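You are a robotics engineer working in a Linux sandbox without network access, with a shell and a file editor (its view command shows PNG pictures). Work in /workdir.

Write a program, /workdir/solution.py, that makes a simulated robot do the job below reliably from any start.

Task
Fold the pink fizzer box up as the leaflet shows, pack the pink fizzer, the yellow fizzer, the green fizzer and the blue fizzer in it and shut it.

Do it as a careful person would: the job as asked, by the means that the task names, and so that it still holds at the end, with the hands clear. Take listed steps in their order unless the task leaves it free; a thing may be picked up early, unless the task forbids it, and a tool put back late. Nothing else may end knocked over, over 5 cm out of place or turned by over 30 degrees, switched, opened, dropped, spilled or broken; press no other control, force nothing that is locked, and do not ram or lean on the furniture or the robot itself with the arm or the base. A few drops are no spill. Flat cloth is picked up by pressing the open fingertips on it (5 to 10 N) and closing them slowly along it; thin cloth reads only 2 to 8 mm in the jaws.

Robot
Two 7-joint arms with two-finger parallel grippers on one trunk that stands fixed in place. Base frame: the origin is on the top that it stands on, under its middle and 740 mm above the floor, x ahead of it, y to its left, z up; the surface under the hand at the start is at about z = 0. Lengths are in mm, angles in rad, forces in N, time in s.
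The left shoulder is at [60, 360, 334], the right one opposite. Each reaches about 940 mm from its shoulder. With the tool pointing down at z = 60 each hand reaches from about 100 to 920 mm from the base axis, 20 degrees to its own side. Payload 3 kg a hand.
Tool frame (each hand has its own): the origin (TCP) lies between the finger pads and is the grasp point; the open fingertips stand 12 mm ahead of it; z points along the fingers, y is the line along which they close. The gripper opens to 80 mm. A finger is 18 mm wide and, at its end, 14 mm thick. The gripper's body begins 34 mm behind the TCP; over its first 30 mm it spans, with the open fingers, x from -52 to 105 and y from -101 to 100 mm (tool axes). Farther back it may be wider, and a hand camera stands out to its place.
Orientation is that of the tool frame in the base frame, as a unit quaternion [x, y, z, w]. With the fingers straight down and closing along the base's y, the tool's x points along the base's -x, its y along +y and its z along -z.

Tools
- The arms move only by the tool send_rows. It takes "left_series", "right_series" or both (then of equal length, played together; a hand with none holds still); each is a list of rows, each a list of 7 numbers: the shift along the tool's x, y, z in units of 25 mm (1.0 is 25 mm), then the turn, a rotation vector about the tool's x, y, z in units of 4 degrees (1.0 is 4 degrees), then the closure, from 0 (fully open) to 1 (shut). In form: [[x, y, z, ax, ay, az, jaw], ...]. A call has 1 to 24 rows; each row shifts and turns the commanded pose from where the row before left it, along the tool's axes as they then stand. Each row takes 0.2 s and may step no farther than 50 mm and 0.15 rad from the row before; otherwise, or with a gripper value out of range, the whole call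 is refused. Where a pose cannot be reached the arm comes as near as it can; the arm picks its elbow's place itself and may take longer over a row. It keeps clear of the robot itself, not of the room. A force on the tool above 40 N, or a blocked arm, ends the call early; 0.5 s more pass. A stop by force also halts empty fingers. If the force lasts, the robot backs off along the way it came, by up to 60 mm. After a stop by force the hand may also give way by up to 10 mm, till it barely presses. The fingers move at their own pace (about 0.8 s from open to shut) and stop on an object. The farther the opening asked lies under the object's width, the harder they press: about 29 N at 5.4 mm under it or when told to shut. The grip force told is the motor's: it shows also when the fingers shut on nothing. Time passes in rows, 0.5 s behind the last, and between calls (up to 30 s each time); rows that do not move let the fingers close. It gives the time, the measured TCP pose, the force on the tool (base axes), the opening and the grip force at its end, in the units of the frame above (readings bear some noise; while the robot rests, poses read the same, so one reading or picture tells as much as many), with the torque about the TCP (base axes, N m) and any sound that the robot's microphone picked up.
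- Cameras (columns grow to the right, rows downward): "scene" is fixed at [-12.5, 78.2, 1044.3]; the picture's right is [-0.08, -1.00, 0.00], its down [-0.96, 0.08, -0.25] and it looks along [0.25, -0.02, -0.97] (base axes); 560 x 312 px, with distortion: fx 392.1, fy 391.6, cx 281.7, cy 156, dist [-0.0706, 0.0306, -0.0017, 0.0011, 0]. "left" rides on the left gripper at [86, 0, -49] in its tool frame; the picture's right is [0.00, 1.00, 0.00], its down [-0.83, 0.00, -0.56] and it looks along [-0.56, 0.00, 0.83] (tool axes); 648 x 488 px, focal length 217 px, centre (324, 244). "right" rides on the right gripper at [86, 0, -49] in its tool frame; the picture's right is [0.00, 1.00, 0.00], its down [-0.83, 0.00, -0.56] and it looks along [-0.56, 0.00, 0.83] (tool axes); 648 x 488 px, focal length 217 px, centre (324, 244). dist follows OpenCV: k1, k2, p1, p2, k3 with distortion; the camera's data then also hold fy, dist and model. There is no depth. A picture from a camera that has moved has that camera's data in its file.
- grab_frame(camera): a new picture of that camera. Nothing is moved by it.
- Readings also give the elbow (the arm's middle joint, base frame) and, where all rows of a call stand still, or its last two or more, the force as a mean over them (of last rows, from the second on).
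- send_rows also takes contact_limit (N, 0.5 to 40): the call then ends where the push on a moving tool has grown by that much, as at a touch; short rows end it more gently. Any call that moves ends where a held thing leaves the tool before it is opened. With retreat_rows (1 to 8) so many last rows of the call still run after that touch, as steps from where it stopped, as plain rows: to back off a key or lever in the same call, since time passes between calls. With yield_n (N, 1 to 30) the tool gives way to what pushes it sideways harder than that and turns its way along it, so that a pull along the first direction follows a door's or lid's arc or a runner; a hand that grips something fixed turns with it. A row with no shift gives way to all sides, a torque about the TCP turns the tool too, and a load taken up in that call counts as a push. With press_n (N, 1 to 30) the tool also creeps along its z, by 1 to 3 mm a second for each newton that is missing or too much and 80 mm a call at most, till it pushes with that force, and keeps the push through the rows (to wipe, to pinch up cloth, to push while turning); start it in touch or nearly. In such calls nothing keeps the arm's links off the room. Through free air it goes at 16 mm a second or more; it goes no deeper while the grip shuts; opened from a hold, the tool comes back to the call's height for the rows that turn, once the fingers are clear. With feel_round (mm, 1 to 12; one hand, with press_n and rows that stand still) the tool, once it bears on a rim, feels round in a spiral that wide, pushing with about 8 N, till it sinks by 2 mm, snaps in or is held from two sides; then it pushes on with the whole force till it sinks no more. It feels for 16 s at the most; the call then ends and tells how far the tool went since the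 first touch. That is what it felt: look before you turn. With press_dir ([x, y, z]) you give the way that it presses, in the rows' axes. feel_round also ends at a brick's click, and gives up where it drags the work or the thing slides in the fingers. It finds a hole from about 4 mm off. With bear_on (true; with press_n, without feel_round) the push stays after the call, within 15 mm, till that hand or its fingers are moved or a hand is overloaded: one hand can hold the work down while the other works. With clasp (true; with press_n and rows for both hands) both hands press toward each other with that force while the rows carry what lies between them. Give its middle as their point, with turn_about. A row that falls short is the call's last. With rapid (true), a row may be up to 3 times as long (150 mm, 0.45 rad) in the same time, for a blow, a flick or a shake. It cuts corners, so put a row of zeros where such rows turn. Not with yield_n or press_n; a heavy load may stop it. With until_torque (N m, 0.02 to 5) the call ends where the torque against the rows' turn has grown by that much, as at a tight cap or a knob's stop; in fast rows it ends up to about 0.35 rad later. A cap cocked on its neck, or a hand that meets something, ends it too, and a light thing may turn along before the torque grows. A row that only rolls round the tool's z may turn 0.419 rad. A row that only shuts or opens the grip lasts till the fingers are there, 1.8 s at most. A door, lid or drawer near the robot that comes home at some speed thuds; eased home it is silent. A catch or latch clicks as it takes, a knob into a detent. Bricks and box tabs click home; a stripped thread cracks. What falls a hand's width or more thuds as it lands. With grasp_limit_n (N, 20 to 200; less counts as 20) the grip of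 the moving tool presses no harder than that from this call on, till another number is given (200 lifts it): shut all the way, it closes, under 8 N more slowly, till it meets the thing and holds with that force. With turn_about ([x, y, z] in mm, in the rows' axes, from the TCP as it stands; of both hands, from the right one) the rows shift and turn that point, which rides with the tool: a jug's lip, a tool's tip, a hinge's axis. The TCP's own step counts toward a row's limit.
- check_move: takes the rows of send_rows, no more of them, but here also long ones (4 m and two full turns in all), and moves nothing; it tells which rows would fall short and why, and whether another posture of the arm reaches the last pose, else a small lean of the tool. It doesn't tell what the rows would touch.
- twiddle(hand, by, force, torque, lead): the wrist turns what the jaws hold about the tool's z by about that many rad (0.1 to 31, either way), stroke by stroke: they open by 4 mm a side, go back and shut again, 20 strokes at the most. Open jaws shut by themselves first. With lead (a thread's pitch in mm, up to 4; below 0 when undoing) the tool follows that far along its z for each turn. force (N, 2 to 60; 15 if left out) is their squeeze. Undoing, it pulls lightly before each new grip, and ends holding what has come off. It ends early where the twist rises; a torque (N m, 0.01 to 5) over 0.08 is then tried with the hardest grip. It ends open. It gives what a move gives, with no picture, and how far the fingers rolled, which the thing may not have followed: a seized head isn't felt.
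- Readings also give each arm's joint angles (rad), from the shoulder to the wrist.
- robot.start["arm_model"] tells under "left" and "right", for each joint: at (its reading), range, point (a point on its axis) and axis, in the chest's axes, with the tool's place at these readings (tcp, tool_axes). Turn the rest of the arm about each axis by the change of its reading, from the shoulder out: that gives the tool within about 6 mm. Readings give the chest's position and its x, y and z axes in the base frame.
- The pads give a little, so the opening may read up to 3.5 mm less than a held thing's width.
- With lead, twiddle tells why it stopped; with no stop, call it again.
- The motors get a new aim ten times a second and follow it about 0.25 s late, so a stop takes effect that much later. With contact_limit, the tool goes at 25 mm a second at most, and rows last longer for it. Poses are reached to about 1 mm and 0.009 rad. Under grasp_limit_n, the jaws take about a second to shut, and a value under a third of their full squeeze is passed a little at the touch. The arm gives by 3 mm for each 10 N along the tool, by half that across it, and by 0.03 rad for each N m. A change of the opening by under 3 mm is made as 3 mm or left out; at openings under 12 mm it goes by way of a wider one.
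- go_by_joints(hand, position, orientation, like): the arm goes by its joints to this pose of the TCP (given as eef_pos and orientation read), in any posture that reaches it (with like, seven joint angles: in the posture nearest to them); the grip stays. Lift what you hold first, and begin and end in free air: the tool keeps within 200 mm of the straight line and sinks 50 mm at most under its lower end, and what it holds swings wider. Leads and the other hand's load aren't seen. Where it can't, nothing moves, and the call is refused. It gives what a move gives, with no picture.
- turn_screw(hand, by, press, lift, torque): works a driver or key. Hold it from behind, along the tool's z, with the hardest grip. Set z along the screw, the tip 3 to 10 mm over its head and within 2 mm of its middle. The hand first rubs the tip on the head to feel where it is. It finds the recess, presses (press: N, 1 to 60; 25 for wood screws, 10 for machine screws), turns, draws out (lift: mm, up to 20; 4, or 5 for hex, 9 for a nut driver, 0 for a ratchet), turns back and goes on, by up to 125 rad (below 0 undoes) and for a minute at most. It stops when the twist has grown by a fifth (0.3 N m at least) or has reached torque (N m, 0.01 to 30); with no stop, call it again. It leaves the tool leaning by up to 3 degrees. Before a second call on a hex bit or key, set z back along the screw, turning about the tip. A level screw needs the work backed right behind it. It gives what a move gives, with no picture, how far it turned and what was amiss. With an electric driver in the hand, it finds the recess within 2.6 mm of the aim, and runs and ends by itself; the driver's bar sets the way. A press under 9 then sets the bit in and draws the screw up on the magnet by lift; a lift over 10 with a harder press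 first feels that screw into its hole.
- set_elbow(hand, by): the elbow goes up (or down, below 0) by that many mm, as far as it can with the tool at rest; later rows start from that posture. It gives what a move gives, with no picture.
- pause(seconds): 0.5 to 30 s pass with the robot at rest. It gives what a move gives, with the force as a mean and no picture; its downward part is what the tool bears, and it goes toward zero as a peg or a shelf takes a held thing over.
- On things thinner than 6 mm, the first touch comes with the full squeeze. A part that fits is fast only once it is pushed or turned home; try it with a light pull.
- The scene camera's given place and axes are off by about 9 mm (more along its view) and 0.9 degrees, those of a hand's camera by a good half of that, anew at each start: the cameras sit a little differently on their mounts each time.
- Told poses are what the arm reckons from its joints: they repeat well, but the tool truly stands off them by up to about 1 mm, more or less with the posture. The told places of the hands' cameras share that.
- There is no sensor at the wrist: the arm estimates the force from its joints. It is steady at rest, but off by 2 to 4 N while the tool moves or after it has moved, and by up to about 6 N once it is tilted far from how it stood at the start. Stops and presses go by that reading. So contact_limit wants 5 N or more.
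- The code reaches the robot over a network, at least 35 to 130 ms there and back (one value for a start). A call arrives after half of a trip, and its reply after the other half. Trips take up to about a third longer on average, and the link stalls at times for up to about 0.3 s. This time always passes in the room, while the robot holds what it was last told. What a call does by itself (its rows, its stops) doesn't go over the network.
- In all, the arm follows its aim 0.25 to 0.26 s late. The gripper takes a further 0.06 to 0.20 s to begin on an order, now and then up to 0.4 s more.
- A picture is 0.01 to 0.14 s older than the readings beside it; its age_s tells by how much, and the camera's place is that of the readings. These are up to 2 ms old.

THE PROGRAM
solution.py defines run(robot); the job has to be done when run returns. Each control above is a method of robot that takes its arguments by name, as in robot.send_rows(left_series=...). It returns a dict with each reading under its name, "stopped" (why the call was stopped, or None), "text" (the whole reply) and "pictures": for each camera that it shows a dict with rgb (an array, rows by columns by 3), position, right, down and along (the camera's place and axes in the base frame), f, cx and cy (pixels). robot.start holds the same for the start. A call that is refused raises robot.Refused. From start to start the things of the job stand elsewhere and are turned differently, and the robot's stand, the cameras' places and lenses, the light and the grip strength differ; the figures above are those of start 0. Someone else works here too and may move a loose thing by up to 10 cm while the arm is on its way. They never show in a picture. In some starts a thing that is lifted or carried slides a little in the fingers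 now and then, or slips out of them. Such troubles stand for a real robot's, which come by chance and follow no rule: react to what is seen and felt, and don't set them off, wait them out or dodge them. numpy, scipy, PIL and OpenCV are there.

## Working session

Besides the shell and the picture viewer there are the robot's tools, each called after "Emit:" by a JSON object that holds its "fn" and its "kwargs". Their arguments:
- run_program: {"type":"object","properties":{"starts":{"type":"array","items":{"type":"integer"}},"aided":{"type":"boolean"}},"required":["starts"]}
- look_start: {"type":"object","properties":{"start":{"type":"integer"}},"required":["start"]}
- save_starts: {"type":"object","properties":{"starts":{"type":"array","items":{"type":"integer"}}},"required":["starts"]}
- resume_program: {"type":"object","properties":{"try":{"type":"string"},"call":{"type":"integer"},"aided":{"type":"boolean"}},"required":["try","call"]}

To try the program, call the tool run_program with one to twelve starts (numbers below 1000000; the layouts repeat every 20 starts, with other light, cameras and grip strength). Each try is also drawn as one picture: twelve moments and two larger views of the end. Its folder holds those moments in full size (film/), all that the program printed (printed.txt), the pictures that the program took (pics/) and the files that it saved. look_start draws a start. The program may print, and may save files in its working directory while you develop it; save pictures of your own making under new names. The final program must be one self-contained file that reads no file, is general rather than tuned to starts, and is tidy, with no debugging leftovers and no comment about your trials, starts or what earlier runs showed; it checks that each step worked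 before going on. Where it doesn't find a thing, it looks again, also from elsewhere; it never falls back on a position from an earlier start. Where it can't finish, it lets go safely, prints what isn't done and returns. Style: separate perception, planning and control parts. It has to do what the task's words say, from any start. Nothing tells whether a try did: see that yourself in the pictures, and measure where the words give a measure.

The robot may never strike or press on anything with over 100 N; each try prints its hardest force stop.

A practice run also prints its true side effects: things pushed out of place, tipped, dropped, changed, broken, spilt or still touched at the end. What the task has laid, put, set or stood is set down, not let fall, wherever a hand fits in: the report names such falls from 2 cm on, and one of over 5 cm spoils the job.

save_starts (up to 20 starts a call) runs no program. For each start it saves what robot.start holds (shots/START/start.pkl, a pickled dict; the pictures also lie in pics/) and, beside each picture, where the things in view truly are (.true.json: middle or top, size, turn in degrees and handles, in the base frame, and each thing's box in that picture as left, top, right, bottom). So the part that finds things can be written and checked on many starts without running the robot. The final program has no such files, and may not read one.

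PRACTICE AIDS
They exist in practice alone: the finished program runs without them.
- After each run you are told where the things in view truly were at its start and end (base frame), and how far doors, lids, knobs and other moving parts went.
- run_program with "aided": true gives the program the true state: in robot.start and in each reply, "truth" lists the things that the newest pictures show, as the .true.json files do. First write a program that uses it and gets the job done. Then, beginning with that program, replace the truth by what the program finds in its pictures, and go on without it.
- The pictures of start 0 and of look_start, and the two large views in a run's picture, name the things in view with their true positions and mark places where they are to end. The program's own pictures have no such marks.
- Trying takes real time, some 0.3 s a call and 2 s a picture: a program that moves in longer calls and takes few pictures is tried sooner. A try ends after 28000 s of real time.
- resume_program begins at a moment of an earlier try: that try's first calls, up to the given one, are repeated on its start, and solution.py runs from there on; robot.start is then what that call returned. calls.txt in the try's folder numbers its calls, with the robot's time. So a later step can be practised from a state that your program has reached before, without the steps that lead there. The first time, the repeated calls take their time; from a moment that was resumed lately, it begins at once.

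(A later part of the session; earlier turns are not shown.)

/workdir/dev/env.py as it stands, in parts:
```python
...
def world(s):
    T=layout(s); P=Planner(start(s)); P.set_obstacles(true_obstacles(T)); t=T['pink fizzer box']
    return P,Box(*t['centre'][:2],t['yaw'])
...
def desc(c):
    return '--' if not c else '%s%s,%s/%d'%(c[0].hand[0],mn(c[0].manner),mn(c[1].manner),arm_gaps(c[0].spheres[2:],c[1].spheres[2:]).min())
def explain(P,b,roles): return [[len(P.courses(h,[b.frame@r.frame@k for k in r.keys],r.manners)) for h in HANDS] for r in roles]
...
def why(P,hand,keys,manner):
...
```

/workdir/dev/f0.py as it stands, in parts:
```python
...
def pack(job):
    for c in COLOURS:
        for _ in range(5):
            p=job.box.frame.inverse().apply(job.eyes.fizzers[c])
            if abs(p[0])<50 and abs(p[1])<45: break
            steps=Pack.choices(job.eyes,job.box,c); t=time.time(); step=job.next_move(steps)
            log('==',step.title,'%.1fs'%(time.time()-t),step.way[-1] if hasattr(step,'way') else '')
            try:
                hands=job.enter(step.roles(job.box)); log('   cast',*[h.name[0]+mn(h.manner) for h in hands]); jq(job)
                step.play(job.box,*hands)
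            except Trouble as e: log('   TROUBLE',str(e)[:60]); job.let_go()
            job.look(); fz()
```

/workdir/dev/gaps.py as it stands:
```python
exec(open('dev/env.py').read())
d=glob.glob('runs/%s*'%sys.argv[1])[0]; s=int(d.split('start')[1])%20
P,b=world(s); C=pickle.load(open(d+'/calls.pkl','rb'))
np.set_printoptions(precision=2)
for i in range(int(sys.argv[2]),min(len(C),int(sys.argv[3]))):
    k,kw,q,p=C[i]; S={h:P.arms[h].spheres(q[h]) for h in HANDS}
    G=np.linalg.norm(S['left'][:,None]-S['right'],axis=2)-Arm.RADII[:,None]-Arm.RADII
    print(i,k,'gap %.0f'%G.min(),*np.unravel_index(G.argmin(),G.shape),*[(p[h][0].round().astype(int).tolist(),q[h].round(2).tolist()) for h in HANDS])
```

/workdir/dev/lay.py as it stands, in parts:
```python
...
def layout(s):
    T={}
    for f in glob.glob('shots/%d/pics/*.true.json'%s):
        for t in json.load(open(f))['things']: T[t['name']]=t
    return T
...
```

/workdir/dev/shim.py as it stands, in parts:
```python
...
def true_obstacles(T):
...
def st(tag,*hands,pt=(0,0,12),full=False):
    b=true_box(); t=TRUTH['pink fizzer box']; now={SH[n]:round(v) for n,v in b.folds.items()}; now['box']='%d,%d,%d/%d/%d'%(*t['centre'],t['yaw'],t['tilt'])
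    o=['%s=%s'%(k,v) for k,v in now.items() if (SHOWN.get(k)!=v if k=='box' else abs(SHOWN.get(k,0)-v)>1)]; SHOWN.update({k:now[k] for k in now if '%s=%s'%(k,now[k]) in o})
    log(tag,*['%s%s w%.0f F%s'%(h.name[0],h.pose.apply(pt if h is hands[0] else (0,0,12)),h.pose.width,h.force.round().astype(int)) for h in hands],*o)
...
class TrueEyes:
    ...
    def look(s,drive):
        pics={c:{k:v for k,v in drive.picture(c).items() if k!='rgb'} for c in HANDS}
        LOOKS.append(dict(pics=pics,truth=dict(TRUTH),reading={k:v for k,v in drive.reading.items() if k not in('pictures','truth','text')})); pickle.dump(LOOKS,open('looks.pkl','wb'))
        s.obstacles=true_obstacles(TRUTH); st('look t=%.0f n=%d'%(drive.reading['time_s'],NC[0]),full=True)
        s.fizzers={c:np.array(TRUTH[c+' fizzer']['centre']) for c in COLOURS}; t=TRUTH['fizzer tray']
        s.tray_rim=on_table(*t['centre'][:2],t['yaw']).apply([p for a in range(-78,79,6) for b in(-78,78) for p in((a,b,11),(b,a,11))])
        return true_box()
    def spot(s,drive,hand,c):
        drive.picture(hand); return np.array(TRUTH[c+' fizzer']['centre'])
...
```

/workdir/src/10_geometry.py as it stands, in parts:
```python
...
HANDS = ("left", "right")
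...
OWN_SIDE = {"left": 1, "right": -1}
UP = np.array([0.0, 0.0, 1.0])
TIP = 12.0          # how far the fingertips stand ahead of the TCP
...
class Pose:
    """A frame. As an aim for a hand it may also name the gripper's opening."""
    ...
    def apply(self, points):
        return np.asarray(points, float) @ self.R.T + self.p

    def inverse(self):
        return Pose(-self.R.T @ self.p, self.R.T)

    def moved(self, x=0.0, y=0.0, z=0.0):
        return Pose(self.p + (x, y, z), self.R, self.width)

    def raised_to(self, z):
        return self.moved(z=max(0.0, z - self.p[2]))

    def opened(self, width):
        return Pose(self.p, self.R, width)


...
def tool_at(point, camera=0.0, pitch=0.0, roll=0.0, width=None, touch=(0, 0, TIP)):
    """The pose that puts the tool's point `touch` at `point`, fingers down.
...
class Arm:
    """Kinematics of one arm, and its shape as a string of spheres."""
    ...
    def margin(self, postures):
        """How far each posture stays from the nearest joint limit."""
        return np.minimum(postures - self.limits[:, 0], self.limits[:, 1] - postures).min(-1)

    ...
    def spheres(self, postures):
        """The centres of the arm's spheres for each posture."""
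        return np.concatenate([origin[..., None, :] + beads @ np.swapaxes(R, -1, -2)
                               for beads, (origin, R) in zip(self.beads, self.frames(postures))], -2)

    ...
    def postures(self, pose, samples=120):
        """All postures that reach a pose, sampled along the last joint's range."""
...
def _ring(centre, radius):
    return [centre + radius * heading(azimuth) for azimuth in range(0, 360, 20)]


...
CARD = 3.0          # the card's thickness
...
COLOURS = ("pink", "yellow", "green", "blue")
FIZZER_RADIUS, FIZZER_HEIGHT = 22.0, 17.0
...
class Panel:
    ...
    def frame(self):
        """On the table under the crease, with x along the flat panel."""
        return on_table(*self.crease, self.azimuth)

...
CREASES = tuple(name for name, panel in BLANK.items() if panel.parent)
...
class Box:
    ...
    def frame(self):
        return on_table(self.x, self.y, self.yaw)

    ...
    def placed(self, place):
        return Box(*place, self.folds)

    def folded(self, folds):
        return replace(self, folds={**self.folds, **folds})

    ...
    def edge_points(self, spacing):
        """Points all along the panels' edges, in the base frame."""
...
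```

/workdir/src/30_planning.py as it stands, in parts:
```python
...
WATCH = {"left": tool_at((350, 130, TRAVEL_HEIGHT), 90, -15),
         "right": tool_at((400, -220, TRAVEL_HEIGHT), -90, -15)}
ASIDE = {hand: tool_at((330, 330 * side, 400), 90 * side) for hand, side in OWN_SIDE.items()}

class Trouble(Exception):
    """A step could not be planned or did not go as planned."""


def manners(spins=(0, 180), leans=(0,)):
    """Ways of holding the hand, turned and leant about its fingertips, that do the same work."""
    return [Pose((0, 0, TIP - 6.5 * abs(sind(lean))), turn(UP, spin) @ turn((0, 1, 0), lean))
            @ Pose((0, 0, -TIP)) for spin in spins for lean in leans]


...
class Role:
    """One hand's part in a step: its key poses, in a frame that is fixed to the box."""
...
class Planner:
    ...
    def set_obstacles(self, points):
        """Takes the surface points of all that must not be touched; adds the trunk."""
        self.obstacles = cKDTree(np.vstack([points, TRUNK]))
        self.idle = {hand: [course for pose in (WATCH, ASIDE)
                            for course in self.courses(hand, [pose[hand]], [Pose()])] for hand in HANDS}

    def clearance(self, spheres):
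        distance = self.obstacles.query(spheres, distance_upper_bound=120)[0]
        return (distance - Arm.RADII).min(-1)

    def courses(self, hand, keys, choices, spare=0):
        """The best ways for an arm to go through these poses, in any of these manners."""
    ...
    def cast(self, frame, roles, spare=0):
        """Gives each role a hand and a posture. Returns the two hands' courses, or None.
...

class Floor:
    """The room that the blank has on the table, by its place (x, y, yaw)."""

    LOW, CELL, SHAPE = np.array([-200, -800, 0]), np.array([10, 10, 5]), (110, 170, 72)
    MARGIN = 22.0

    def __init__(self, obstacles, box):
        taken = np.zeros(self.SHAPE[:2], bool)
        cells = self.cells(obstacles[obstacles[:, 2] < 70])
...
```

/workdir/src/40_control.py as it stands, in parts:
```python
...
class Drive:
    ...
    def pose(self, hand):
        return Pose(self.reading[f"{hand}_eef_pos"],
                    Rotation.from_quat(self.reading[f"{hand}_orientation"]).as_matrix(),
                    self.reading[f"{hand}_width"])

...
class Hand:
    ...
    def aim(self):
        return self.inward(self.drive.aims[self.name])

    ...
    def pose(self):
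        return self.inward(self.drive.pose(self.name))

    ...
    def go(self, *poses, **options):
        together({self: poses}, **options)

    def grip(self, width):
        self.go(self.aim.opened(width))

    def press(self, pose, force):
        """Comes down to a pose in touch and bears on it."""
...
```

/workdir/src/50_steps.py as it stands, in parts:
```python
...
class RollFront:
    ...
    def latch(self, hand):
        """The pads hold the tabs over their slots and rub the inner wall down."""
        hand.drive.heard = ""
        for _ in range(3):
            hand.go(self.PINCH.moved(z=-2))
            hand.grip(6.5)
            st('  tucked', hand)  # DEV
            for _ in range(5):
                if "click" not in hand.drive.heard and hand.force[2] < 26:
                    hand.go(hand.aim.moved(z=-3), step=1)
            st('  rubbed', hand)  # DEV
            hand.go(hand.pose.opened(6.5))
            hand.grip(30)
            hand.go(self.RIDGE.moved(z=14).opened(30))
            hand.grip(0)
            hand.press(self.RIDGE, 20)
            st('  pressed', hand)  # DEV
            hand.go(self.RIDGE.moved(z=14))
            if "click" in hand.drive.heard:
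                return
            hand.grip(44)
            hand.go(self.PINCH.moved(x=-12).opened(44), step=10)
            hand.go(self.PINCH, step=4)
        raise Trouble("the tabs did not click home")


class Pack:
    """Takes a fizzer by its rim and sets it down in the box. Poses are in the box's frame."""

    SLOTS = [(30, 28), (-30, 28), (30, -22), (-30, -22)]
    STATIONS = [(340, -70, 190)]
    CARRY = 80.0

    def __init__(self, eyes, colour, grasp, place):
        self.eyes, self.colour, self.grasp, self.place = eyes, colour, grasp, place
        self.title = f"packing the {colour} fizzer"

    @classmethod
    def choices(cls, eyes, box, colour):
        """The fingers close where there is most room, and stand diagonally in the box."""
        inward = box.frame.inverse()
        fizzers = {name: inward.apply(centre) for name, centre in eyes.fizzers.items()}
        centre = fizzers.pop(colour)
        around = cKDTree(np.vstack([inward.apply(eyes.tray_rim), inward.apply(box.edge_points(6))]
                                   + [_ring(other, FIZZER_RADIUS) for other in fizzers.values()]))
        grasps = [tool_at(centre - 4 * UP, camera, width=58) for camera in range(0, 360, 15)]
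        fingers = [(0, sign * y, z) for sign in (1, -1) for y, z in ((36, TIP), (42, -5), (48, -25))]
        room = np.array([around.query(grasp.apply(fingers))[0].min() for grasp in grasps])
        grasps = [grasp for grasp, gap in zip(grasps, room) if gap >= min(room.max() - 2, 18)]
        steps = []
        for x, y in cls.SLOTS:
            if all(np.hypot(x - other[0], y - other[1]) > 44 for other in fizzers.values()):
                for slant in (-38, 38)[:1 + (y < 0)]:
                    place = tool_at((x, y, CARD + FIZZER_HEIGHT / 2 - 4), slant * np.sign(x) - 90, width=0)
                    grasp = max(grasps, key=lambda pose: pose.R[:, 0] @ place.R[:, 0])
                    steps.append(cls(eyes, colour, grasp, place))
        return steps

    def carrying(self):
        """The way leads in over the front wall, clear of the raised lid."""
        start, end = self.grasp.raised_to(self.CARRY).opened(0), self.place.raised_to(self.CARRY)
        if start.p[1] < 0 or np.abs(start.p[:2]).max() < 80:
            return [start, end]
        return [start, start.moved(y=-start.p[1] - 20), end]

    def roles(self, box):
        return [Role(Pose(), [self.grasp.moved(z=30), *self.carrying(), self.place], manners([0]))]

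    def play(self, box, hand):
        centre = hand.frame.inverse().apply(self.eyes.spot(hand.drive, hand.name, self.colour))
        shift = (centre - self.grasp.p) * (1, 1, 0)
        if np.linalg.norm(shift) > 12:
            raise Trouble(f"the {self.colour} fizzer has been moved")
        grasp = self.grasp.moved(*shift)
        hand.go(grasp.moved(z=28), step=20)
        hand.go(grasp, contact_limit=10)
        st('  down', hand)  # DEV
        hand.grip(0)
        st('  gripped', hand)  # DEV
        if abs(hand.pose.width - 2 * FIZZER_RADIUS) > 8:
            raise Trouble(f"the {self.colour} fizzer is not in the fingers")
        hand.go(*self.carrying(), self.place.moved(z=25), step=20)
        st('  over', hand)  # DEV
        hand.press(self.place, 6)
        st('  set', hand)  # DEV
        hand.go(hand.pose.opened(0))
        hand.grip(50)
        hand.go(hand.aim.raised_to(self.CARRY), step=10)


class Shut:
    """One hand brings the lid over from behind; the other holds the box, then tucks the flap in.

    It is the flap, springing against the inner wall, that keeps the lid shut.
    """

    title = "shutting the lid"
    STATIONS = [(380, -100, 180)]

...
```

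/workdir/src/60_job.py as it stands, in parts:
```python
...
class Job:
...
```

```bash
cd /workdir && sh dev/lg
```

```text
look t=979 n=2 fw=89 wt=86 iw=94 bw=40 lid=10 fl=60 Rs=89 RFe=90 RBe=89 Rw=94 Ls=90 LFe=90 LBe=90 Lw=91 box=246,-93,2/-119/0
   slide 37 2 to [ 295.3  -95.1 -126.3] in 1 tested 56 True
== dragging the box to where the arms have room 15.1s [-22.   44.1  -7.3]
   cast la
   gap 215 l m0.52 room inf r m0.39 room inf
  dragged l[ 18.8 -79.   16. ] w3 F[ 0  0 -1] box=295,-94,2/-126/0
look t=1014 n=17
   fizzers p[-367 -221   13]/0 y[-426 -270   13]/0 g[-318 -280   13]/0 b[-377 -328   13]/0
   slide 32 2 to [ 338.5  -87.1 -136.4] in 1 tested 39 True
== dragging the box to where the arms have room 13.2s [-31.2  31.2 -10.4]
   cast lc
   gap 216 l m0.66 room inf r m0.39 room inf
  dragged l[ 25.6 -70.4  15.4] w3 F[ 1  2 -1] bw=34 box=341,-89,3/-136/1
look t=1050 n=32 Lw=89 box=341,-89,2/-136/0
   fizzers p[-287 -310   13]/0 y[-336 -368   13]/0 g[-229 -359   13]/0 b[-278 -417   13]/0
   slide 44 3 to [ 305.6  -52.4 -153. ] in 1 tested 21 True
== dragging the box to where the arms have room 10.0s [  0.  -50.9 -17. ]
   cast la
   gap 220 l m0.79 room 67 r m0.39 room inf
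  dragged l[-11.    3.7  16. ] w3 F[ 0  0 -3] box=306,-53,2/-153/0
look t=1079 n=47
   fizzers p[-198 -332   13]/0 y[-228 -402   13]/0 g[-128 -362   13]/0 b[-158 -432   13]/0
   slide 32 2 to [ 347.9  -66.6 -163.4] in 1 tested 2 True
== dragging the box to where the arms have room 7.7s [-31.2  31.2 -10.4]
   cast la
   gap 223 l m0.71 room 82 r m0.40 room inf
  dragged l[ 25.9 -70.   15.3] w3 F[-1  2 -2] box=348,-66,2/-163/0
look t=1106 n=62 lid=8
   fizzers p[-101 -386   13]/0 y[-119 -460   13]/0 g[ -27 -404   13]/0 b[ -45 -478   13]/0
   slide 72 2 to [ 333.4  -93.5 -177.7] in 1 tested 19 True
== dragging the box to where the arms have room 9.7s [ 22.   22.  -14.7]
   cast la
   gap 213 l m0.88 room 70 r m0.40 room inf
  dragged l[-31.  -66.6  15.7] w3 F[-1  0 -3] box=334,-94,2/-177/0
look t=1134 n=77 box=334,-94,2/-178/0
   fizzers p[ -13 -427   13]/0 y[ -11 -503   13]/0 g[  63 -424   13]/0 b[  66 -501   13]/0
   slide 23 3 to [ 383.1  -41.3 -178. ] in 1 tested 45 True
== dragging the box to where the arms have room 9.9s [-50.9 -50.9   0. ]
   cast la
   gap 169 l m0.99 room inf r m0.39 room inf
  dragged l[50.8 25.4 15.9] w3 F[-1  1  2] box=383,-40,2/-178/0
look t=1163 n=92 box=384,-40,2/-178/0
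   fizzers p[  39 -375   13]/0 y[  41 -451   13]/0 g[ 115 -372   13]/0 b[ 117 -448   13]/0
   slide 67 2 to [ 359.9  -40.8 -194.1] in 1 tested 60 True
== dragging the box to where the arms have room 12.1s [ 24.1   0.  -16.1]
   cast rc
   gap 306 l m0.39 room inf r m0.65 room 70
  dragged r[-34.8 -46.4  15.5] w3 F[1 0 1] box=360,-42,2/166/0
look t=1194 n=107 box=361,-42,2/166/0
   fizzers p[ 119 -357   13]/0 y[ 142 -429   13]/0 g[ 191 -334   13]/0 b[ 215 -406   13]/0
   slide 67 1 to [345.4 -38.1 155.3] in 1 tested 72 True
== dragging the box to where the arms have room 14.2s [ 16.1   0.  -10.7]
   cast la
   gap 197 l m0.94 room 84 r m0.40 room inf
  dragged l[-22.4 -40.3  15.3] w3 F[ 0  2 -1] box=345,-40,2/155/0
look t=1227 n=122 box=346,-40,2/155/0
   fizzers p[ 170 -332   13]/0 y[ 207 -399   13]/0 g[ 237 -295   13]/0 b[ 274 -362   13]/0
   slide 7 1 to [375.2 -53.6 149.6] in 1 tested 79 True
== dragging the box to where the arms have room 14.4s [-32.2   0.   -5.4]
   cast la
   gap 181 l m0.91 room 97 r m0.40 room inf
  dragged l[ 29.1 -32.1  15.6] w3 F[-1  1 -3] box=375,-53,2/150/0
look t=1260 n=137
   fizzers p[ 230 -313   13]/0 y[ 273 -376   13]/0 g[ 294 -270   13]/0 b[ 336 -334   13]/0
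   slide 41 2 to [399.1 -11.2 142. ] in 1 tested 108 True
== dragging the box to where the arms have room 15.8s [  0.  -48.3  -8. ]
   cast rc
   gap 338 l m0.40 room inf r m0.46 room inf
  dragged r[-4.2 12.  16.3] w3 F[ 2  1 -1] box=400,-12,2/142/0
look t=1296 n=152 box=399,-12,2/142/0
   fizzers p[ 265 -231   13]/0 y[ 316 -287   13]/0 g[ 322 -180   13]/0 b[ 373 -237   13]/0
   slide 40 5 to [383.  -90.9 166. ] in 1 tested 24 True
== dragging the box to where the arms have room 13.8s [-36.  72.  24.]
   cast la
   gap 205 l m0.96 room 51 r m0.40 room inf
  dragged l[ 38.6 -61.1  15.9] w3 F[ 0  1 -1] box=383,-91,2/166/0
look t=1330 n=167
   fizzers p[ 152 -399   13]/0 y[ 175 -472   13]/0 g[ 225 -376   13]/0 b[ 248 -448   13]/0
   slide 52 4 to [ 361.2 -178.3  166. ] in 1 tested 100 True
== dragging the box to where the arms have room 16.8s [ 0. 90.  0.]
   cast la
   gap 168 l m1.12 room 94 r m0.40 room inf
  dragged l[   0.6 -115.6   15.6] w3 F[ 0  2 -1] box=362,-180,2/166/0
look t=1367 n=182 box=362,-179,2/166/0
   fizzers p[ 153 -490   13]/0 y[ 176 -562   13]/0 g[ 226 -466   13]/0 b[ 249 -539   13]/0
   slide 17 4 to [ 415.4 -116.6  153.8] in 1 tested 90 True
== dragging the box to where the arms have room 14.3s [-36.7 -73.5 -12.2]
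   cast rc
   gap 189 l m0.44 room inf r m0.31 room inf
  dragged r[29.3 31.3 15.6] w3 F[0 0 1] box=416,-118,2/154/0
look t=1398 n=196
   fizzers p[ 273 -369   13]/0 y[ 311 -435   13]/0 g[ 339 -331   13]/0 b[ 377 -397   13]/0
   slide 15 3 to [ 438.1 -182.2  162. ] in 1 tested 104 True
== dragging the box to where the arms have room 15.3s [-48.  48.   8.]
   cast la
   gap 145 l m1.00 room inf r m0.39 room inf
  dragged l[ 50.9 -61.9  15.5] w3 F[-1  2 -1] box=439,-184,2/162/0
look t=1434 n=211 box=438,-184,2/162/0
   fizzers p[ 261 -459   13]/0 y[ 289 -530   13]/0 g[ 331 -431   13]/0 b[ 360 -501   13]/0
   slide 82 10 to [353.3 -17.7 140. ] in 1 tested 105 True
== dragging the box to where the arms have room 18.6s [ 132. -132.  -22.]
   cast rc
   gap 180 l m0.44 room inf r m0.52 room 70
  dragged r[-147.6   78.6   15.9] w3 F[0 0 0] bw=32 box=354,-17,2/140/0
look t=1471 n=226 box=354,-18,2/140/0
   fizzers p[ 242 -255   13]/0 y[ 295 -310   13]/0 g[ 297 -202   13]/0 b[ 350 -257   13]/0
   slide 12 8 to [ 412.8 -153.7  162. ] in 1 tested 96 True
== dragging the box to where the arms have room 18.3s [-132.3   66.1   22. ]
   cast rc
   gap 102 l m0.44 room inf r m0.43 room inf
  dragged r[135.5 -59.1  15.5] w3 F[-1 -1  0] box=413,-155,2/162/0
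look t=1508 n=241
   fizzers p[ 228 -439   13]/0 y[ 256 -510   13]/0 g[ 299 -411   13]/0 b[ 327 -482   13]/0
   slide 58 5 to [398.3 -57.5 147.3] in 1 tested 89 True
== dragging the box to where the arms have room 15.7s [ 44.1 -88.2 -14.7]
   cast rc
   gap 171 l m0.44 room inf r m0.47 room 97
  dragged r[-53.3  42.9  15.8] w3 F[1 0 0] box=399,-58,2/147/1
look t=1540 n=256 box=399,-58,2/147/0
   fizzers p[ 269 -291   13]/0 y[ 315 -352   13]/0 g[ 330 -246   13]/0 b[ 376 -307   13]/0
   slide 68 4 to [345.6 -23.3 125.8] in 1 tested 132 True
== dragging the box to where the arms have room 18.4s [ 63.6   0.  -21.2]
   cast la
   gap 167 l m1.11 room 78 r m0.40 room inf
  dragged l[-78.3 -53.   15.6] w3 F[ 0  0 -1] box=346,-23,2/126/0
look t=1579 n=271
   fizzers p[ 296 -198   13]/0 y[ 361 -239   13]/0 g[ 337 -134   13]/0 b[ 401 -174   13]/0
   slide 12 8 to [ 370.2 -168.9  148. ] in 1 tested 103 True
== dragging the box to where the arms have room 17.1s [-132.3   66.1   22. ]
   cast la
   gap 166 l m0.87 room inf r m0.40 room inf
  dragged l[135.8 -59.   15.5] w3 F[-1  1  0] box=371,-170,2/148/0
look t=1617 n=286
   fizzers p[ 300 -406   13]/0 y[ 344 -468   13]/0 g[ 361 -361   13]/0 b[ 406 -423   13]/0
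   slide 41 5 to [422.2 -88.1 131.9] in 1 tested 121 True
== dragging the box to where the arms have room 24.0s [  0.  -96.6 -16.1]
   cast rc
   gap 180 l m0.44 room inf r m0.28 room 100
  dragged r[-10.3  49.8  15.5] w3 F[ 0  0 -1] box=422,-89,2/132/0
look t=1658 n=300
   fizzers p[ 374 -215   13]/0 y[ 434 -263   13]/0 g[ 421 -156   13]/0 b[ 481 -203   13]/0
   slide 76 9 to [318.2 -83.6 181. ] in 1 tested 19 True
== dragging the box to where the arms have room 9.7s [73.5 73.5 49. ]
   cast rc
   gap 129 l m0.44 room inf r m0.45 room inf
  dragged r[-83.6 -28.4  15.6] w3 F[0 0 2] box=319,-82,2/-180/0
look t=1684 n=313 box=319,-83,2/-179/0
== shutting the lid 0.0s 
   cast rc la
   gap 288 l m0.66 room 40 r m0.24 room inf
  held l[ -9.8 -98.7  49.6] w79 F[ 1  1 15]
  over r[-26.6   0.4  80.3] w80 F[ 1 -2  2] l[ -9.5 -98.5  49.6] w79 F[ 0  1 16] bw=91 lid=50
  cupped r[-33.9   0.7  55.7] w80 F[ 1 -4  2] l[ 45.  -98.6 100. ] w80 F[ 1  2 -3] lid=65 box=318,-78,2/-178/0
  flap r[-35.1   0.7  54.3] w80 F[ 4 -3  0] l[ -9.2 -98.6  61.4] w80 F[ 7  3 -2] lid=71 fl=114 box=317,-82,2/-179/0
  flap r[-37.2   0.6  52.7] w80 F[ 4 -1  3] l[-11.4 -99.   54.6] w80 F[ 5  3 -1] fl=121 box=317,-81,2/-179/0
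   HALT n=327 stopped in row 3 (left hand): the arm was blocked (hand on something outside); the command
   TROUBLE stopped in row 3 (left hand): the arm wa
look t=1726 n=334 bw=50 lid=41 fl=69 box=297,-2,2/-157/0
look t=1757 n=337
```

```bash
cd /workdir && python3 - <<'E'
s=open('src/50_steps.py').read()
a=s.index('class Pack:'); b=s.index('class Shut:')
s=s[:a]+'''class Pack:
    """Takes a fizzer by its rim and sets it down in the box."""

    SLOTS = [(30, 28), (-30, 28), (30, -22), (-30, -22)]
    STATIONS = [(340, -70, 190)]
    CARRY = 80.0

    def __init__(self, eyes, colour, grasps, slot):
        self.eyes, self.colour, self.grasps, self.slot = eyes, colour, grasps, slot
        self.title = f"packing the {colour} fizzer"

    @classmethod
    def choices(cls, eyes, box, colour):
        """The fingers close where there is most room, and stand diagonally in the box."""
        others = [centre for name, centre in eyes.fizzers.items() if name != colour]
        around = cKDTree(np.vstack([eyes.tray_rim, box.edge_points(6)]
                                   + [_ring(centre, FIZZER_RADIUS) for centre in others]))
        grasps = [tool_at(eyes.fizzers[colour] - 4 * UP, camera, width=58) for camera in range(0, 360, 15)]
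        fingers = [(0, sign * y, z) for sign in (1, -1) for y, z in ((36, TIP), (42, -5), (48, -25))]
        room = np.array([around.query(grasp.apply(fingers))[0].min() for grasp in grasps])
        grasps = [grasp for grasp, gap in zip(grasps, room) if gap >= min(room.max() - 2, 18)]
        return [cls(eyes, colour, grasps,
                    tool_at((x, y, CARD + FIZZER_HEIGHT / 2 - 4), slant * np.sign(x) - 90, width=0))
                for x, y in cls.SLOTS for slant in (-38, 38)[:1 + (y < 0)]
                if all(np.linalg.norm(box.frame.apply((x, y, 12)) - centre) > 44 for centre in others)]

    def keys(self, box):
        """The way leads in over the front wall, clear of the raised lid."""
        place = box.frame @ self.slot
        grasp = max(self.grasps, key=lambda pose: pose.R[:, 0] @ place.R[:, 0])
        lifted = grasp.raised_to(self.CARRY).opened(0)
        x, y, _ = box.frame.inverse().apply(grasp.p)
        ahead = lifted.moved(*box.frame.R[:, 1] * -max(y, 0) * (abs(x) > 80))
        return [grasp, lifted, ahead, place.raised_to(self.CARRY), place]

    def roles(self, box):
        return [Role(box.frame.inverse(), [key.raised_to(50) for key in self.keys(box)], manners([0]))]

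    def play(self, box, hand):
        grasp, *carrying, place = self.keys(box)
        shift = self.eyes.spot(hand.drive, hand.name, self.colour)[:2] - grasp.p[:2]
        if np.linalg.norm(shift) > 12:
            raise Trouble(f"the {self.colour} fizzer is no longer where it was")
        hand.go(grasp.moved(*shift, 28), step=20)
        hand.go(grasp.moved(*shift), contact_limit=10)
        st('  down', hand)  # DEV
        hand.grip(0)
        st('  gripped', hand)  # DEV
        if abs(hand.pose.width - 2 * FIZZER_RADIUS) > 8:
            raise Trouble(f"the {self.colour} fizzer is not in the fingers")
        hand.go(*carrying, place.moved(z=25), step=20)
        st('  over', hand)  # DEV
        hand.press(place, 6)
        st('  set', hand)  # DEV
        hand.go(hand.pose.opened(0))
        hand.grip(50)
        hand.go(hand.aim.raised_to(self.CARRY), step=10)


'''+s[b:]
open('src/50_steps.py','w').write(s)
E
cd dev; cat >> env.py <<'E'
class FakeDrive:
    reading={'time_s':0}
    def picture(s,c): return {}
def eyes_of(s):
    TRUTH.clear(); TRUTH.update(layout(s)); e=TrueEyes({}); e.look(FakeDrive()); return e
READY={n:90. for n in CREASES}|{'back wall':40,'lid':10,'lid flap':60}
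E
cat > t.py <<'E'
from env import *
P,b=world(13); e=eyes_of(13)
c=b.folded(READY).placed((334,-94,182))
for s in Pack.choices(e,c,'pink')[:2]:
    r=s.roles(c)[0]; print(len(s.grasps),explain(P,c,[r]),why(P,'left',r.keys,r.manners[0]),desc(P.cast(c.frame,[r])))
E
python3 t.py; cd ..; grep -n "" runs/099_start13/calls.txt | sed -n 313,334p | cut -c1-150; python3 dev/gaps.py 099_start13 322 327
```

```text
look t=0 n=0 box=327,-59,2/171/0
4 [[0, 2]] ['53/27 m0.14(j4) r99', '97/16 m0.12(j4) r28', '81/0', '81/0', '43/25 m0.87(j4) r99', '43/26 m0.89(j4) r99'] --
4 [[0, 4]] ['53/26 m0.13(j4) r99', '101/14 m0.11(j4) r28', '81/0', '81/0', '38/24 m0.95(j2) r99', '39/24 m0.96(j4) r99'] --
313:313 618.3 s grab_frame
314:314 624.8 s go_by_joints
315:315 627.0 s go_by_joints
316:316 628.9 s send_rows
317:317 630.3 s send_rows
318:318 631.3 s send_rows
319:319 632.2 s send_rows
320:320 635.2 s send_rows
321:321 636.2 s send_rows
322:322 637.4 s send_rows
323:323 638.4 s send_rows
324:324 640.2 s send_rows
325:325 641.8 s go_by_joints
326:326 643.5 s go_by_joints
327:327 643.6 s grab_frame
328:328 643.7 s grab_frame
329:329 647.7 s go_by_joints
330:330 649.7 s go_by_joints
331:331 651.7 s send_rows
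332:332 653.1 s send_rows
333:333 654.7 s send_rows
334:334 656.5 s send_rows
```

```bash
cd /workdir/dev; cat > t.py <<'E'
from env import *
for s in range(20):
    P,b=world(s); T=layout(s); o=[]
    P.set_obstacles(true_obstacles({n:t for n,t in T.items() if 'leaflet' in n}|{'fizzer tray':{'centre':T['fizzer tray']['centre']}}))
    for c in COLOURS:
        if c+' fizzer' not in T: o.append('?'); continue
        x,y,_=T[c+' fizzer']['centre']; r=[]
        for h in HANDS:
            A=P.arms[h]; best=-1,0,0
            for cam in range(0,360,30):
                ms=[]
                for z in (8,70):
                    q=A.postures(tool_at((x,y,z),cam),90)
                    if len(q): q=q[P.clearance(A.spheres(q))>8]
                    ms.append(A.margin(q).max() if len(q) else -1)
                if min(ms)>best[0]: i=A.margin(q).argmax(); best=min(ms),q[i,4],q[i,3]
            r.append('%s%3d:%5.2f/%4.1f'%(h[0],np.hypot(x-A.shoulder[0],y-A.shoulder[1]),best[0],best[1 if h=='left' else 2]))
        o.append(' '.join(r))
    print('%2d'%s,' | '.join(o))
E
python3 t.py
```

```text
 0 l261: 0.22/ 2.6 r694: 0.84/ 1.6 | l185: 0.16/ 2.7 r684: 0.86/ 1.6 | l279: 0.20/-2.7 r621: 1.01/ 1.9 | l210: 0.23/-2.6 r609: 1.04/ 2.0Traceback (most recent call last):
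  File "/workdir/dev/t.py", line 4, in <module>
    P.set_obstacles(true_obstacles({n:t for n,t in T.items() if 'leaflet' in n}|{'fizzer tray':{'centre':T['fizzer tray']['centre']}}))
                                                                                                         ~^^^^^^^^^^^^^^^
KeyError: 'fizzer tray'
```

```bash
cd /workdir/dev; cat lay.py; cat > t2.py <<'E'
from env import *
for s in range(20):
    T=layout(s); print(s,[n for n in ['fizzer tray','fizzer box leaflet']+[c+' fizzer' for c in COLOURS] if n not in T],end='; ')
E
python3 t2.py; ls ../shots
```

```text
import json,glob,numpy as np
def layout(s):
    T={}
    for f in glob.glob('shots/%d/pics/*.true.json'%s):
        for t in json.load(open(f))['things']: T[t['name']]=t
    return T
if __name__=='__main__':
    import cv2
    half=[(0,-167),(78,-167),(78,-128),(114,-128),(123,-109),(125,-71),(125,71),(123,102),(114,121),(80,122),(112,162),(112,235),(100,249),(77,255),(71,255),(60,290),(0,290)]
    OUT=np.array(half+[(-x,y) for x,y in half[::-1]],float)
    ims=[]
    for s in range(20):
        T=layout(s); m=np.full((230,330,3),255,np.uint8)
        px=lambda P:np.int32(np.c_[175-P[:,1]*.28,205-P[:,0]*.28])
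        def rot(a): a=np.radians(a); return np.array([[np.cos(a),-np.sin(a)],[np.sin(a),np.cos(a)]])
        o=[]
        for n,t in T.items():
            if 'size' in t and 'centre' in t:
                P=np.array([[1,1],[1,-1],[-1,-1],[-1,1]])*np.array(t['size'][:2])/2
                if n=='pink fizzer box': cv2.fillPoly(m,[px(OUT@rot(t['yaw']).T+t['centre'][:2])],(200,170,255))
                cv2.polylines(m,[px(P@rot(t['yaw']).T+t['centre'][:2])],True,(0,0,0))
                if not n.endswith('fizzer'): o.append('%s %s %d'%(n[-7:],[int(x) for x in t['centre'][:2]],t['yaw']))
        for c,r in [((45,360),100),((45,-360),100),((0,0),48)]: cv2.circle(m,tuple(int(v) for v in px(np.array([c],float))[0]),int(r*.28),(255,0,0))
        cv2.putText(m,str(s),(4,16),0,.5,(0,0,255)); m[0]=m[:,0]=128; ims.append(m); print(s,*sorted(o),sep=' | ')
    cv2.imwrite('w/a.png',np.vstack([np.hstack(ims[i:i+4]) for i in range(0,20,4)]))
0 []; 1 ['fizzer tray']; 2 []; 3 []; 4 []; 5 ['fizzer tray']; 6 []; 7 []; 8 []; 9 []; 10 []; 11 []; 12 []; 13 []; 14 []; 15 ['fizzer tray', 'fizzer box leaflet']; 16 ['fizzer tray']; 17 []; 18 []; 19 []; 0
1
10
11
12
13
14
15
16
17
18
19
2
3
4
5
6
7
8
9
```

```bash
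cd /workdir/dev; python3 - <<'E'
s=open('lay.py').read()
s=s.replace("    return T\n","""    T.setdefault('fizzer tray',dict(name='fizzer tray',centre=np.mean([T[c+' fizzer']['centre'] for c in('pink','yellow','green','blue')],0),size=[160,160,11],yaw=T['pink fizzer']['yaw'],foot_top_z=[0,11]))
    T.setdefault('fizzer box leaflet',dict(name='fizzer box leaflet',centre=[580,480,133],size=[420,193,265],yaw=-90,foot_top_z=[0,265]))
    return T
""",1)
open('lay.py','w').write(s)
E
python3 t.py
```

```text
 0 l261: 0.22/ 2.6 r694: 0.84/ 1.6 | l185: 0.16/ 2.7 r684: 0.86/ 1.6 | l279: 0.20/-2.7 r621: 1.01/ 1.9 | l210: 0.23/-2.6 r609: 1.04/ 2.0
 1 l157: 0.09/ 2.8 r671: 0.90/ 1.7 | l223: 0.27/ 2.6 r618: 1.02/ 1.9 | l210: 0.23/ 2.6 r725: 0.75/ 1.4 | l264: 0.22/-2.6 r676: 0.89/ 1.7
 2 l232: 0.26/ 2.6 r703: 0.81/ 1.5 | l279: 0.20/ 2.7 r771: 0.56/ 1.1 | l172: 0.13/ 2.7 r741: 0.60/ 1.3 | l234: 0.26/ 2.6 r806:-1.00/ 0.0
 3 l306: 0.17/ 1.5 r608: 1.04/ 2.0 | l307: 0.17/-1.6 r683: 0.87/ 1.7 | l230: 0.26/-2.6 r615: 1.02/ 1.9 | l232: 0.26/ 2.6 r691: 0.85/ 1.6
 4 l251: 0.24/ 2.6 r702: 0.82/ 1.6 | l210: 0.23/-2.6 r641: 0.97/ 1.9 | l313: 0.19/-1.6 r662: 0.92/ 1.8 | l281: 0.20/-2.7 r597: 1.04/ 2.0
 5 l145: 0.06/ 2.8 r654: 0.94/ 1.8 | l219: 0.26/ 2.6 r610: 1.04/ 2.0 | l185: 0.16/ 2.7 r715: 0.78/ 1.5 | l246: 0.24/ 2.6 r673: 0.89/ 1.7
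 6 l272: 0.21/ 2.7 r701: 0.82/ 1.6 | l205: 0.22/ 2.6 r727: 0.74/ 1.4 | l250: 0.24/-2.6 r628: 1.00/ 1.9 | l176: 0.14/-2.7 r656: 0.93/ 1.8
 7 l267: 0.21/-2.6 r757: 0.63/ 1.2 | l289: 0.18/-2.7 r690: 0.85/ 1.6 | l342: 0.28/ 1.6 r795: 0.38/ 0.8 | l359: 0.32/ 1.4 r731: 0.73/ 1.4
 8 l260: 0.22/-2.6 r705: 0.81/ 1.5 | l255: 0.23/ 2.6 r630: 0.99/ 1.9 | l334: 0.25/-1.7 r703: 0.81/ 1.6 | l331: 0.24/-1.6 r628: 1.00/ 1.9
 9 l211: 0.24/-2.6 r670: 0.90/ 1.7 | l284: 0.19/-2.7 r693: 0.84/ 1.6 | l198: 0.20/-2.7 r743: 0.68/ 1.3 | l274: 0.20/-2.7 r764: 0.59/ 1.1
10 l262: 0.22/ 2.6 r668: 0.91/ 1.7 | l321: 0.21/-1.6 r616: 1.02/ 1.9 | l320: 0.21/-1.6 r723: 0.76/ 1.4 | l369: 0.36/-1.5 r675: 0.89/ 1.7
11 l332: 0.25/-1.6 r731: 0.73/ 1.4 | l376: 0.38/-1.6 r805:-1.00/ 0.0 | l269: 0.21/ 2.6 r754: 0.64/ 1.2 | l322: 0.22/-1.6 r826:-1.00/ 0.0
12 l318: 0.21/-1.6 r730: 0.73/ 1.4 | l257: 0.23/ 2.6 r756: 0.63/ 1.2 | l285: 0.19/ 2.7 r657: 0.93/ 1.8 | l214: 0.25/ 2.6 r687: 0.86/ 1.6
13 l273: 0.21/-2.7 r744: 0.68/ 1.3 | l271: 0.21/ 2.7 r814:-1.00/ 0.0 | l198: 0.20/-2.7 r715: 0.78/ 1.5 | l196: 0.19/-2.7 r787:-1.00/ 0.0
14 l281: 0.20/ 2.7 r711: 0.79/ 1.5 | l205: 0.22/-2.6 r705: 0.81/ 1.5 | l288: 0.19/ 2.7 r637: 0.98/ 1.9 | l216: 0.25/-2.6 r629: 0.99/ 1.9
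15 l335: 0.26/ 1.6 r1032:-1.00/ 0.0 | l260: 0.22/-2.6 r965:-1.00/ 0.0 | l331: 0.24/-1.6 r999:-1.00/ 0.0 | l255: 0.23/ 2.6 r930:-1.00/ 0.0
16 l205: 0.22/-2.6 r669: 0.90/ 1.7 | l213: 0.24/-2.6 r594: 1.03/ 2.0 | l281: 0.20/ 2.7 r660: 0.93/ 1.8 | l287: 0.19/-2.7 r584: 1.00/ 2.0
17 l339: 0.27/-1.6 r764: 0.60/ 1.1 | l264: 0.22/-2.6 r734: 0.72/ 1.4 | l355: 0.32/-1.5 r697: 0.83/ 1.6 | l284: 0.19/ 2.7 r664: 0.92/ 1.7
18 l188: 0.17/ 2.7 r667: 0.91/ 1.7 | l258: 0.23/-2.6 r626: 1.00/ 1.9 | l233: 0.26/ 2.6 r730: 0.73/ 1.4 | l293: 0.18/ 2.7 r692: 0.85/ 1.6
19 l294: 0.18/ 2.7 r802:-1.00/ 0.0 | l226: 0.27/-2.6 r745: 0.68/ 1.3 | l333: 0.25/ 1.5 r756: 0.63/ 1.2 | l274: 0.21/ 2.7 r694: 0.84/ 1.6
```

```bash
cd /workdir && python3 - <<'E'
s=open('src/50_steps.py').read()
a=s.index('class Pack:'); b=s.index('    def play(self, box, hand):\n        grasp, *carrying')
s=s[:a]+'''class Pack:
    """Takes a fizzer by its rim and sets it down in the box.

    The hand leans where it doesn't reach the fizzer otherwise; the box's floor levels it again.
    """

    SLOTS = [(30, 28), (-30, 28), (30, -22), (-30, -22)]
    STATIONS = [(340, -70, 190)]
    CARRY = 84.0

    def __init__(self, eyes, colour, grasp, slot):
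        self.eyes, self.colour, self.grasp, self.slot = eyes, colour, grasp, slot
        self.title = f"packing the {colour} fizzer"

    @classmethod
    def choices(cls, eyes, planner, box, colour):
        """In the box the fingers stand diagonally, between the other fizzers."""
        others = [centre for name, centre in eyes.fizzers.items() if name != colour]
        around = np.vstack([eyes.tray_rim, box.edge_points(6)]
                           + [_ring(centre + 6 * UP, FIZZER_RADIUS) for centre in others])
        x, y = max(cls.SLOTS, key=lambda slot: min(
            [46] + [np.linalg.norm(box.frame.apply((*slot, 12)) - centre) for centre in others]))
        return [cls(eyes, colour, grasp, tool_at((x, y, CARD + 5), slant * np.sign(x) - 90, width=0))
                for grasp in plan_grasps(planner, eyes.fizzers[colour], around)
                for slant in (-38, 38)[:1 + (y < 0)]]

    def keys(self, box):
        """The way leads in over the front wall, clear of the raised lid."""
        place, lifted = box.frame @ self.slot, self.grasp.raised_to(self.CARRY).opened(0)
        x, y, _ = box.frame.inverse().apply(lifted.p)
        ahead = lifted.moved(*box.frame.R[:, 1] * -max(y, 0) * (abs(x) > 80))
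        return [self.grasp, lifted, ahead, place.raised_to(self.CARRY), place]

    def roles(self, box):
        return [Role(box.frame.inverse(), [key.raised_to(60) for key in self.keys(box)], manners([0]))]

'''+s[b:]
open('src/50_steps.py','w').write(s)
s=open('src/30_planning.py').read()
s=s.replace('''

class Trouble(''','''AWAY = {hand: tool_at((340, 640 * side, 400), 90 * side) for hand, side in OWN_SIDE.items()}


class Trouble(''',1).replace("}AWAY","}\nAWAY")
s=s.replace("for pose in (WATCH, ASIDE)","for pose in (WATCH, ASIDE, AWAY)")
s=s.replace('''class Floor:''','''def plan_grasps(planner, centre, around):
    """The best few grasps of a fizzer: within an arm's reach, and clear of the points around it."""
    around, rated = cKDTree(around), []
    fingers = [(0, sign * y, z) for sign in (1, -1) for y, z in ((36, TIP - 3), (42, -5), (48, -25))]
    for camera, lean in itertools.product(range(0, 360, 15), (0, 16, -16, -30)):
        grasp = tool_at(centre - (3.5 - 0.06 * abs(lean)) * UP, camera, lean, width=58)
        body = around.query(grasp.apply([bead for _, bead, _ in Arm.HAND[:-2]]))[0]
        room = min(around.query(grasp.apply(fingers))[0].min() - 10,
                   (body - Arm.RADII[len(Arm.LINKS):-2]).min() + 6)
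        if room > -2:
            merits = [course.merit for hand in HANDS
                      for course in planner.courses(hand, [grasp.raised_to(60)], [Pose()])]
            if merits:
                rated.append((max(merits) + 6 * min(room, 5) - 0.8 * abs(lean), grasp))
    grasps = []
    for _, grasp in sorted(rated, key=lambda entry: -entry[0]):
        if all(grasp.R[:, 0] @ other.R[:, 0] < 0.7 for other in grasps):
            grasps.append(grasp)
    return grasps[:4]


class Floor:''',1)
open('src/30_planning.py','w').write(s)
E
sed -n 5,16p src/30_planning.py; cd dev; cat > t.py <<'E'
from env import *
import io
from multiprocessing import Pool
def one(s):
    import env; env.LOG=io.StringIO()
    P,b=world(s); e=eyes_of(s); o=[]
    c=b.folded(READY).placed((340,-70+250*(s==15),190))
    for k in COLOURS:
        t=time.time(); S=Pack.choices(e,P,c,k); r='--'
        for i,st_ in enumerate(S):
            C=P.cast(c.frame,st_.roles(c),1)
            if C: r='#%d %s lean%.0f idle%d'%(i,C[0].hand[0],np.degrees(np.arcsin(st_.grasp.R[2,0])),C[1].entry.p[1]); break
        o.append('%d:%s %.1fs'%(len(S),r,time.time()-t))
        if S: e.fizzers[k]=c.frame.apply(S[0].slot.p-8*UP)
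    return '%2d '%s+' | '.join(o)
with Pool(2) as p: print(*p.map(one,range(20)),sep='\n')
E
python3 t.py
```

```text
TRAVEL_HEIGHT = 250.0
WATCH = {"left": tool_at((350, 130, TRAVEL_HEIGHT), 90, -15),
         "right": tool_at((400, -220, TRAVEL_HEIGHT), -90, -15)}
ASIDE = {hand: tool_at((330, 330 * side, 400), 90 * side) for hand, side in OWN_SIDE.items()}
AWAY = {hand: tool_at((340, 640 * side, 400), 90 * side) for hand, side in OWN_SIDE.items()}


class Trouble(Exception):
    """A step could not be planned or did not go as planned."""


def manners(spins=(0, 180), leans=(0,)):
 0 4:#1 r lean0 idle640 0.6s | 4:#1 r lean0 idle640 0.4s | 8:#1 r lean0 idle640 0.5s | 8:#2 r lean0 idle330 0.4s
 1 4:#0 r lean0 idle640 0.5s | 4:#0 r lean0 idle640 0.5s | 8:#0 r lean0 idle640 0.5s | 8:#1 r lean0 idle640 0.6s
 2 4:#1 r lean0 idle640 0.5s | 4:#0 r lean0 idle640 0.4s | 8:#0 r lean-16 idle640 0.3s | 8:#3 r lean16 idle640 0.4s
 3 4:#1 r lean0 idle640 0.5s | 4:#0 r lean0 idle640 0.6s | 8:#2 r lean0 idle640 0.5s | 8:#3 r lean0 idle640 0.6s
 4 4:#0 r lean0 idle640 0.4s | 4:#1 r lean0 idle640 0.5s | 8:#0 r lean0 idle640 0.5s | 8:#0 r lean0 idle640 0.5s
 5 4:#0 r lean-16 idle640 0.4s | 4:#0 r lean0 idle640 0.5s | 8:#0 r lean0 idle640 0.4s | 8:#1 r lean0 idle640 0.5s
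 6 4:#2 r lean0 idle640 0.5s | 4:#0 r lean0 idle640 0.4s | 8:#1 r lean0 idle640 0.5s | 8:#1 r lean0 idle640 0.4s
 7 4:#2 r lean0 idle640 0.5s | 4:#0 r lean0 idle640 0.4s | 8:#0 r lean16 idle640 0.4s | 8:#0 r lean0 idle640 0.6s
 8 4:#1 r lean0 idle640 0.6s | 4:#2 r lean0 idle640 0.6s | 8:#0 l lean0 idle-640 0.8s | 8:#1 r lean0 idle640 0.6s
 9 4:#2 r lean0 idle640 0.5s | 4:#1 r lean0 idle640 0.6s | 8:#3 r lean0 idle640 0.5s | 8:#2 r lean0 idle640 0.6s
10 4:#1 r lean0 idle640 0.4s | 4:#0 r lean0 idle640 0.5s | 8:#1 r lean0 idle640 0.6s | 8:#0 r lean0 idle640 0.5s
11 4:#1 l lean0 idle-640 0.4s | 4:#2 l lean0 idle-640 0.4s | 8:#1 r lean0 idle640 0.3s | 8:#0 r lean-16 idle640 0.3s
12 4:#2 r lean16 idle640 0.5s | 4:#0 r lean0 idle640 0.3s | 8:#0 r lean0 idle640 0.4s | 8:#0 r lean0 idle640 0.5s
13 4:#2 r lean0 idle640 0.4s | 4:#0 r lean-16 idle640 0.3s | 8:#0 r lean0 idle640 0.5s | 8:#6 r lean30 idle640 0.4s
14 4:#1 r lean0 idle640 0.5s | 4:#1 r lean0 idle640 0.5s | 8:#1 r lean0 idle640 0.6s | 8:#3 r lean0 idle640 0.6s
15 4:#0 l lean30 idle-640 0.3s | 4:#0 l lean30 idle-640 0.3s | 8:-- 0.4s | 8:#0 l lean30 idle-640 0.3s
16 4:#1 r lean0 idle640 0.5s | 4:#2 r lean0 idle330 0.5s | 8:#2 r lean0 idle640 0.6s | 8:#0 r lean0 idle330 0.4s
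17 4:#3 l lean0 idle-640 0.5s | 4:#1 r lean0 idle640 0.4s | 8:#0 r lean0 idle640 0.6s | 8:#2 r lean0 idle640 0.5s
18 4:#0 r lean0 idle640 0.4s | 4:#0 r lean0 idle640 0.4s | 8:#0 r lean0 idle640 0.3s | 8:#0 r lean0 idle640 0.3s
19 4:#0 r lean16 idle640 0.5s | 4:#0 r lean0 idle640 0.5s | 8:#0 l lean0 idle-640 0.7s | 8:#1 r lean0 idle640 0.4s
```

```bash
cd /workdir && python3 - <<'E'
s=open('src/30_planning.py').read()
s=s.replace('''        self.idle = {hand: [course for pose in (WATCH, ASIDE, AWAY)
                            for course in''','''        self.idle = {hand: [replace(course, merit=course.merit - 60 * i)
                            for i, pose in enumerate((WATCH, ASIDE, AWAY))
                            for course in''')
open('src/30_planning.py','w').write(s)
s=open('dev/f0.py').read()
s=s.replace("Pack.choices(job.eyes,job.box,c)","Pack.choices(job.eyes,job.planner,job.box,c)").replace("for _ in range(5):","for _ in range(3):")
open('dev/f0.py','w').write(s)
E
cat > dev/f2.py <<'E'
def run(robot):
    job=Job(robot); job.look(); pack(job)
E
sh dev/rs f2 096_start13 496
```

```text
(no output)
```

Emit:
{"fn": "resume_program", "kwargs": {"try": "096_start13", "call": 496, "aided": true}}

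```text
start 13: the program ran to its end; ended at 1158 s after 82 calls; force stops 0; side effects: none; picture: runs/100_start13/film.png
truly, at the start (base frame, mm): pink fizzer box middle [327.0, -59.0, 2.0], turned 171.0 degrees; pink fizzer middle [332.0, 333.0, 13.0], turned 94.0 degrees; pink fizzer box inside top [327.0, -61.0, 3.0], turned 171.0 degrees; yellow fizzer middle [327.0, 409.0, 13.0], turned 94.0 degrees; green fizzer middle [256.0, 328.0, 13.0], turned 94.0 degrees; blue fizzer middle [251.0, 404.0, 13.0], turned 94.0 degrees; fizzer box leaflet middle [599.0, 249.0, 133.0], turned -88.0 degrees; pink fizzer box left front ear middle [443.0, 22.0, 2.0], turned to -0.0 degrees (shut 90.0, open 0.0); pink fizzer box left side middle [429.0, -75.0, 2.0], turned to 0.0 degrees (shut 90.0, open 0.0); pink fizzer box inner wall middle [349.0, 84.0, 2.0], turned to 0.0 degrees (shut 90.0, open 0.0); pink fizzer box wall top middle [345.0, 60.0, 2.0], turned to -0.0 degrees (shut 90.0, open 0.0); pink fizzer box front wall middle [341.0, 35.0, 2.0], turned to -0.0 degrees (shut 90.0, open 0.0); fizzer tray middle [292.0, 368.0, 6.0], turned 94.0 degrees; pink fizzer box left back ear middle [414.0, -169.0, 2.0], turned to 0.0 degrees (shut 90.0, open 0.0); pink fizzer box right front ear middle [240.0, 53.0, 2.0], turned to -0.0 degrees (shut 90.0, open 0.0); pink fizzer box back wall middle [312.0, -154.0, 2.0], turned to -0.0 degrees (shut 90.0, open 0.0)
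truly, at the end (base frame, mm): pink fizzer box middle [347.0, -64.0, 2.0], turned -168.0 degrees; pink fizzer middle [325.0, -97.0, 12.0], turned 113.0 degrees; pink fizzer box inside top [347.0, -65.0, 3.0], turned -168.0 degrees; yellow fizzer middle [382.0, -84.0, 12.0], turned 9.0 degrees; green fizzer middle [313.0, -49.0, 12.0], turned 113.0 degrees; blue fizzer middle [377.0, -38.0, 12.0], turned 103.0 degrees; pink fizzer box lid flap middle [387.0, -251.0, 150.0], turned to 59.9 degrees (shut 90.0, open 0.0); pink fizzer box left lid wing middle [451.0, -186.0, 94.0], turned to 90.7 degrees (shut 90.0, open 0.0); pink fizzer box lid middle [378.0, -213.0, 81.0], turned to 9.7 degrees (shut 90.0, open 0.0); pink fizzer box right lid wing middle [302.0, -218.0, 94.0], turned to 93.8 degrees (shut 90.0, open 0.0); pink fizzer box wall top middle [332.0, 6.0, 45.0], turned to 85.5 degrees (shut 90.0, open 0.0); pink fizzer box back wall middle [366.0, -152.0, 15.0], turned to 39.6 degrees (shut 90.0, open 0.0); pink fizzer box left back ear middle [417.0, -121.0, 23.0], turned to 90.3 degrees (shut 90.0, open 0.0); pink fizzer box right back ear middle [305.0, -145.0, 23.0], turned to 89.2 degrees (shut 90.0, open 0.0); pink fizzer box front wall middle [331.0, 9.0, 23.0], turned to 89.3 degrees (shut 90.0, open 0.0); pink fizzer box inner wall middle [333.0, 2.0, 24.0], turned to 93.5 degrees (shut 90.0, open 0.0)
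truly, parts that move: pink fizzer box left front ear turns from 90 (shut) to 0 (open) degrees: -0 at the start, -0 to -0 on the way, -0 at the end; pink fizzer box left side turns from 90 (shut) to 0 (open) degrees: 0 at the start, 0 to 90 on the way, 90 at the end; pink fizzer box inner wall turns from 90 (shut) to 0 (open) degrees: 0 at the start, 0 to 93.5 on the way, 93.5 at the end; pink fizzer box wall top turns from 90 (shut) to 0 (open) degrees: -0 at the start, -0 to 85.5 on the way, 85.5 at the end; pink fizzer box front wall turns from 90 (shut) to 0 (open) degrees: -0 at the start, -0 to 89.3 on the way, 89.3 at the end; pink fizzer box left back ear turns from 90 (shut) to 0 (open) degrees: 0 at the start, 0 to 90.3 on the way, 90.3 at the end; pink fizzer box right front ear turns from 90 (shut) to 0 (open) degrees: -0 at the start, -0 to 89.5 on the way, 89.5 at the end; pink fizzer box back wall turns from 90 (shut) to 0 (open) degrees: -0 at the start, -0 to 40 on the way, 39.6 at the end
```

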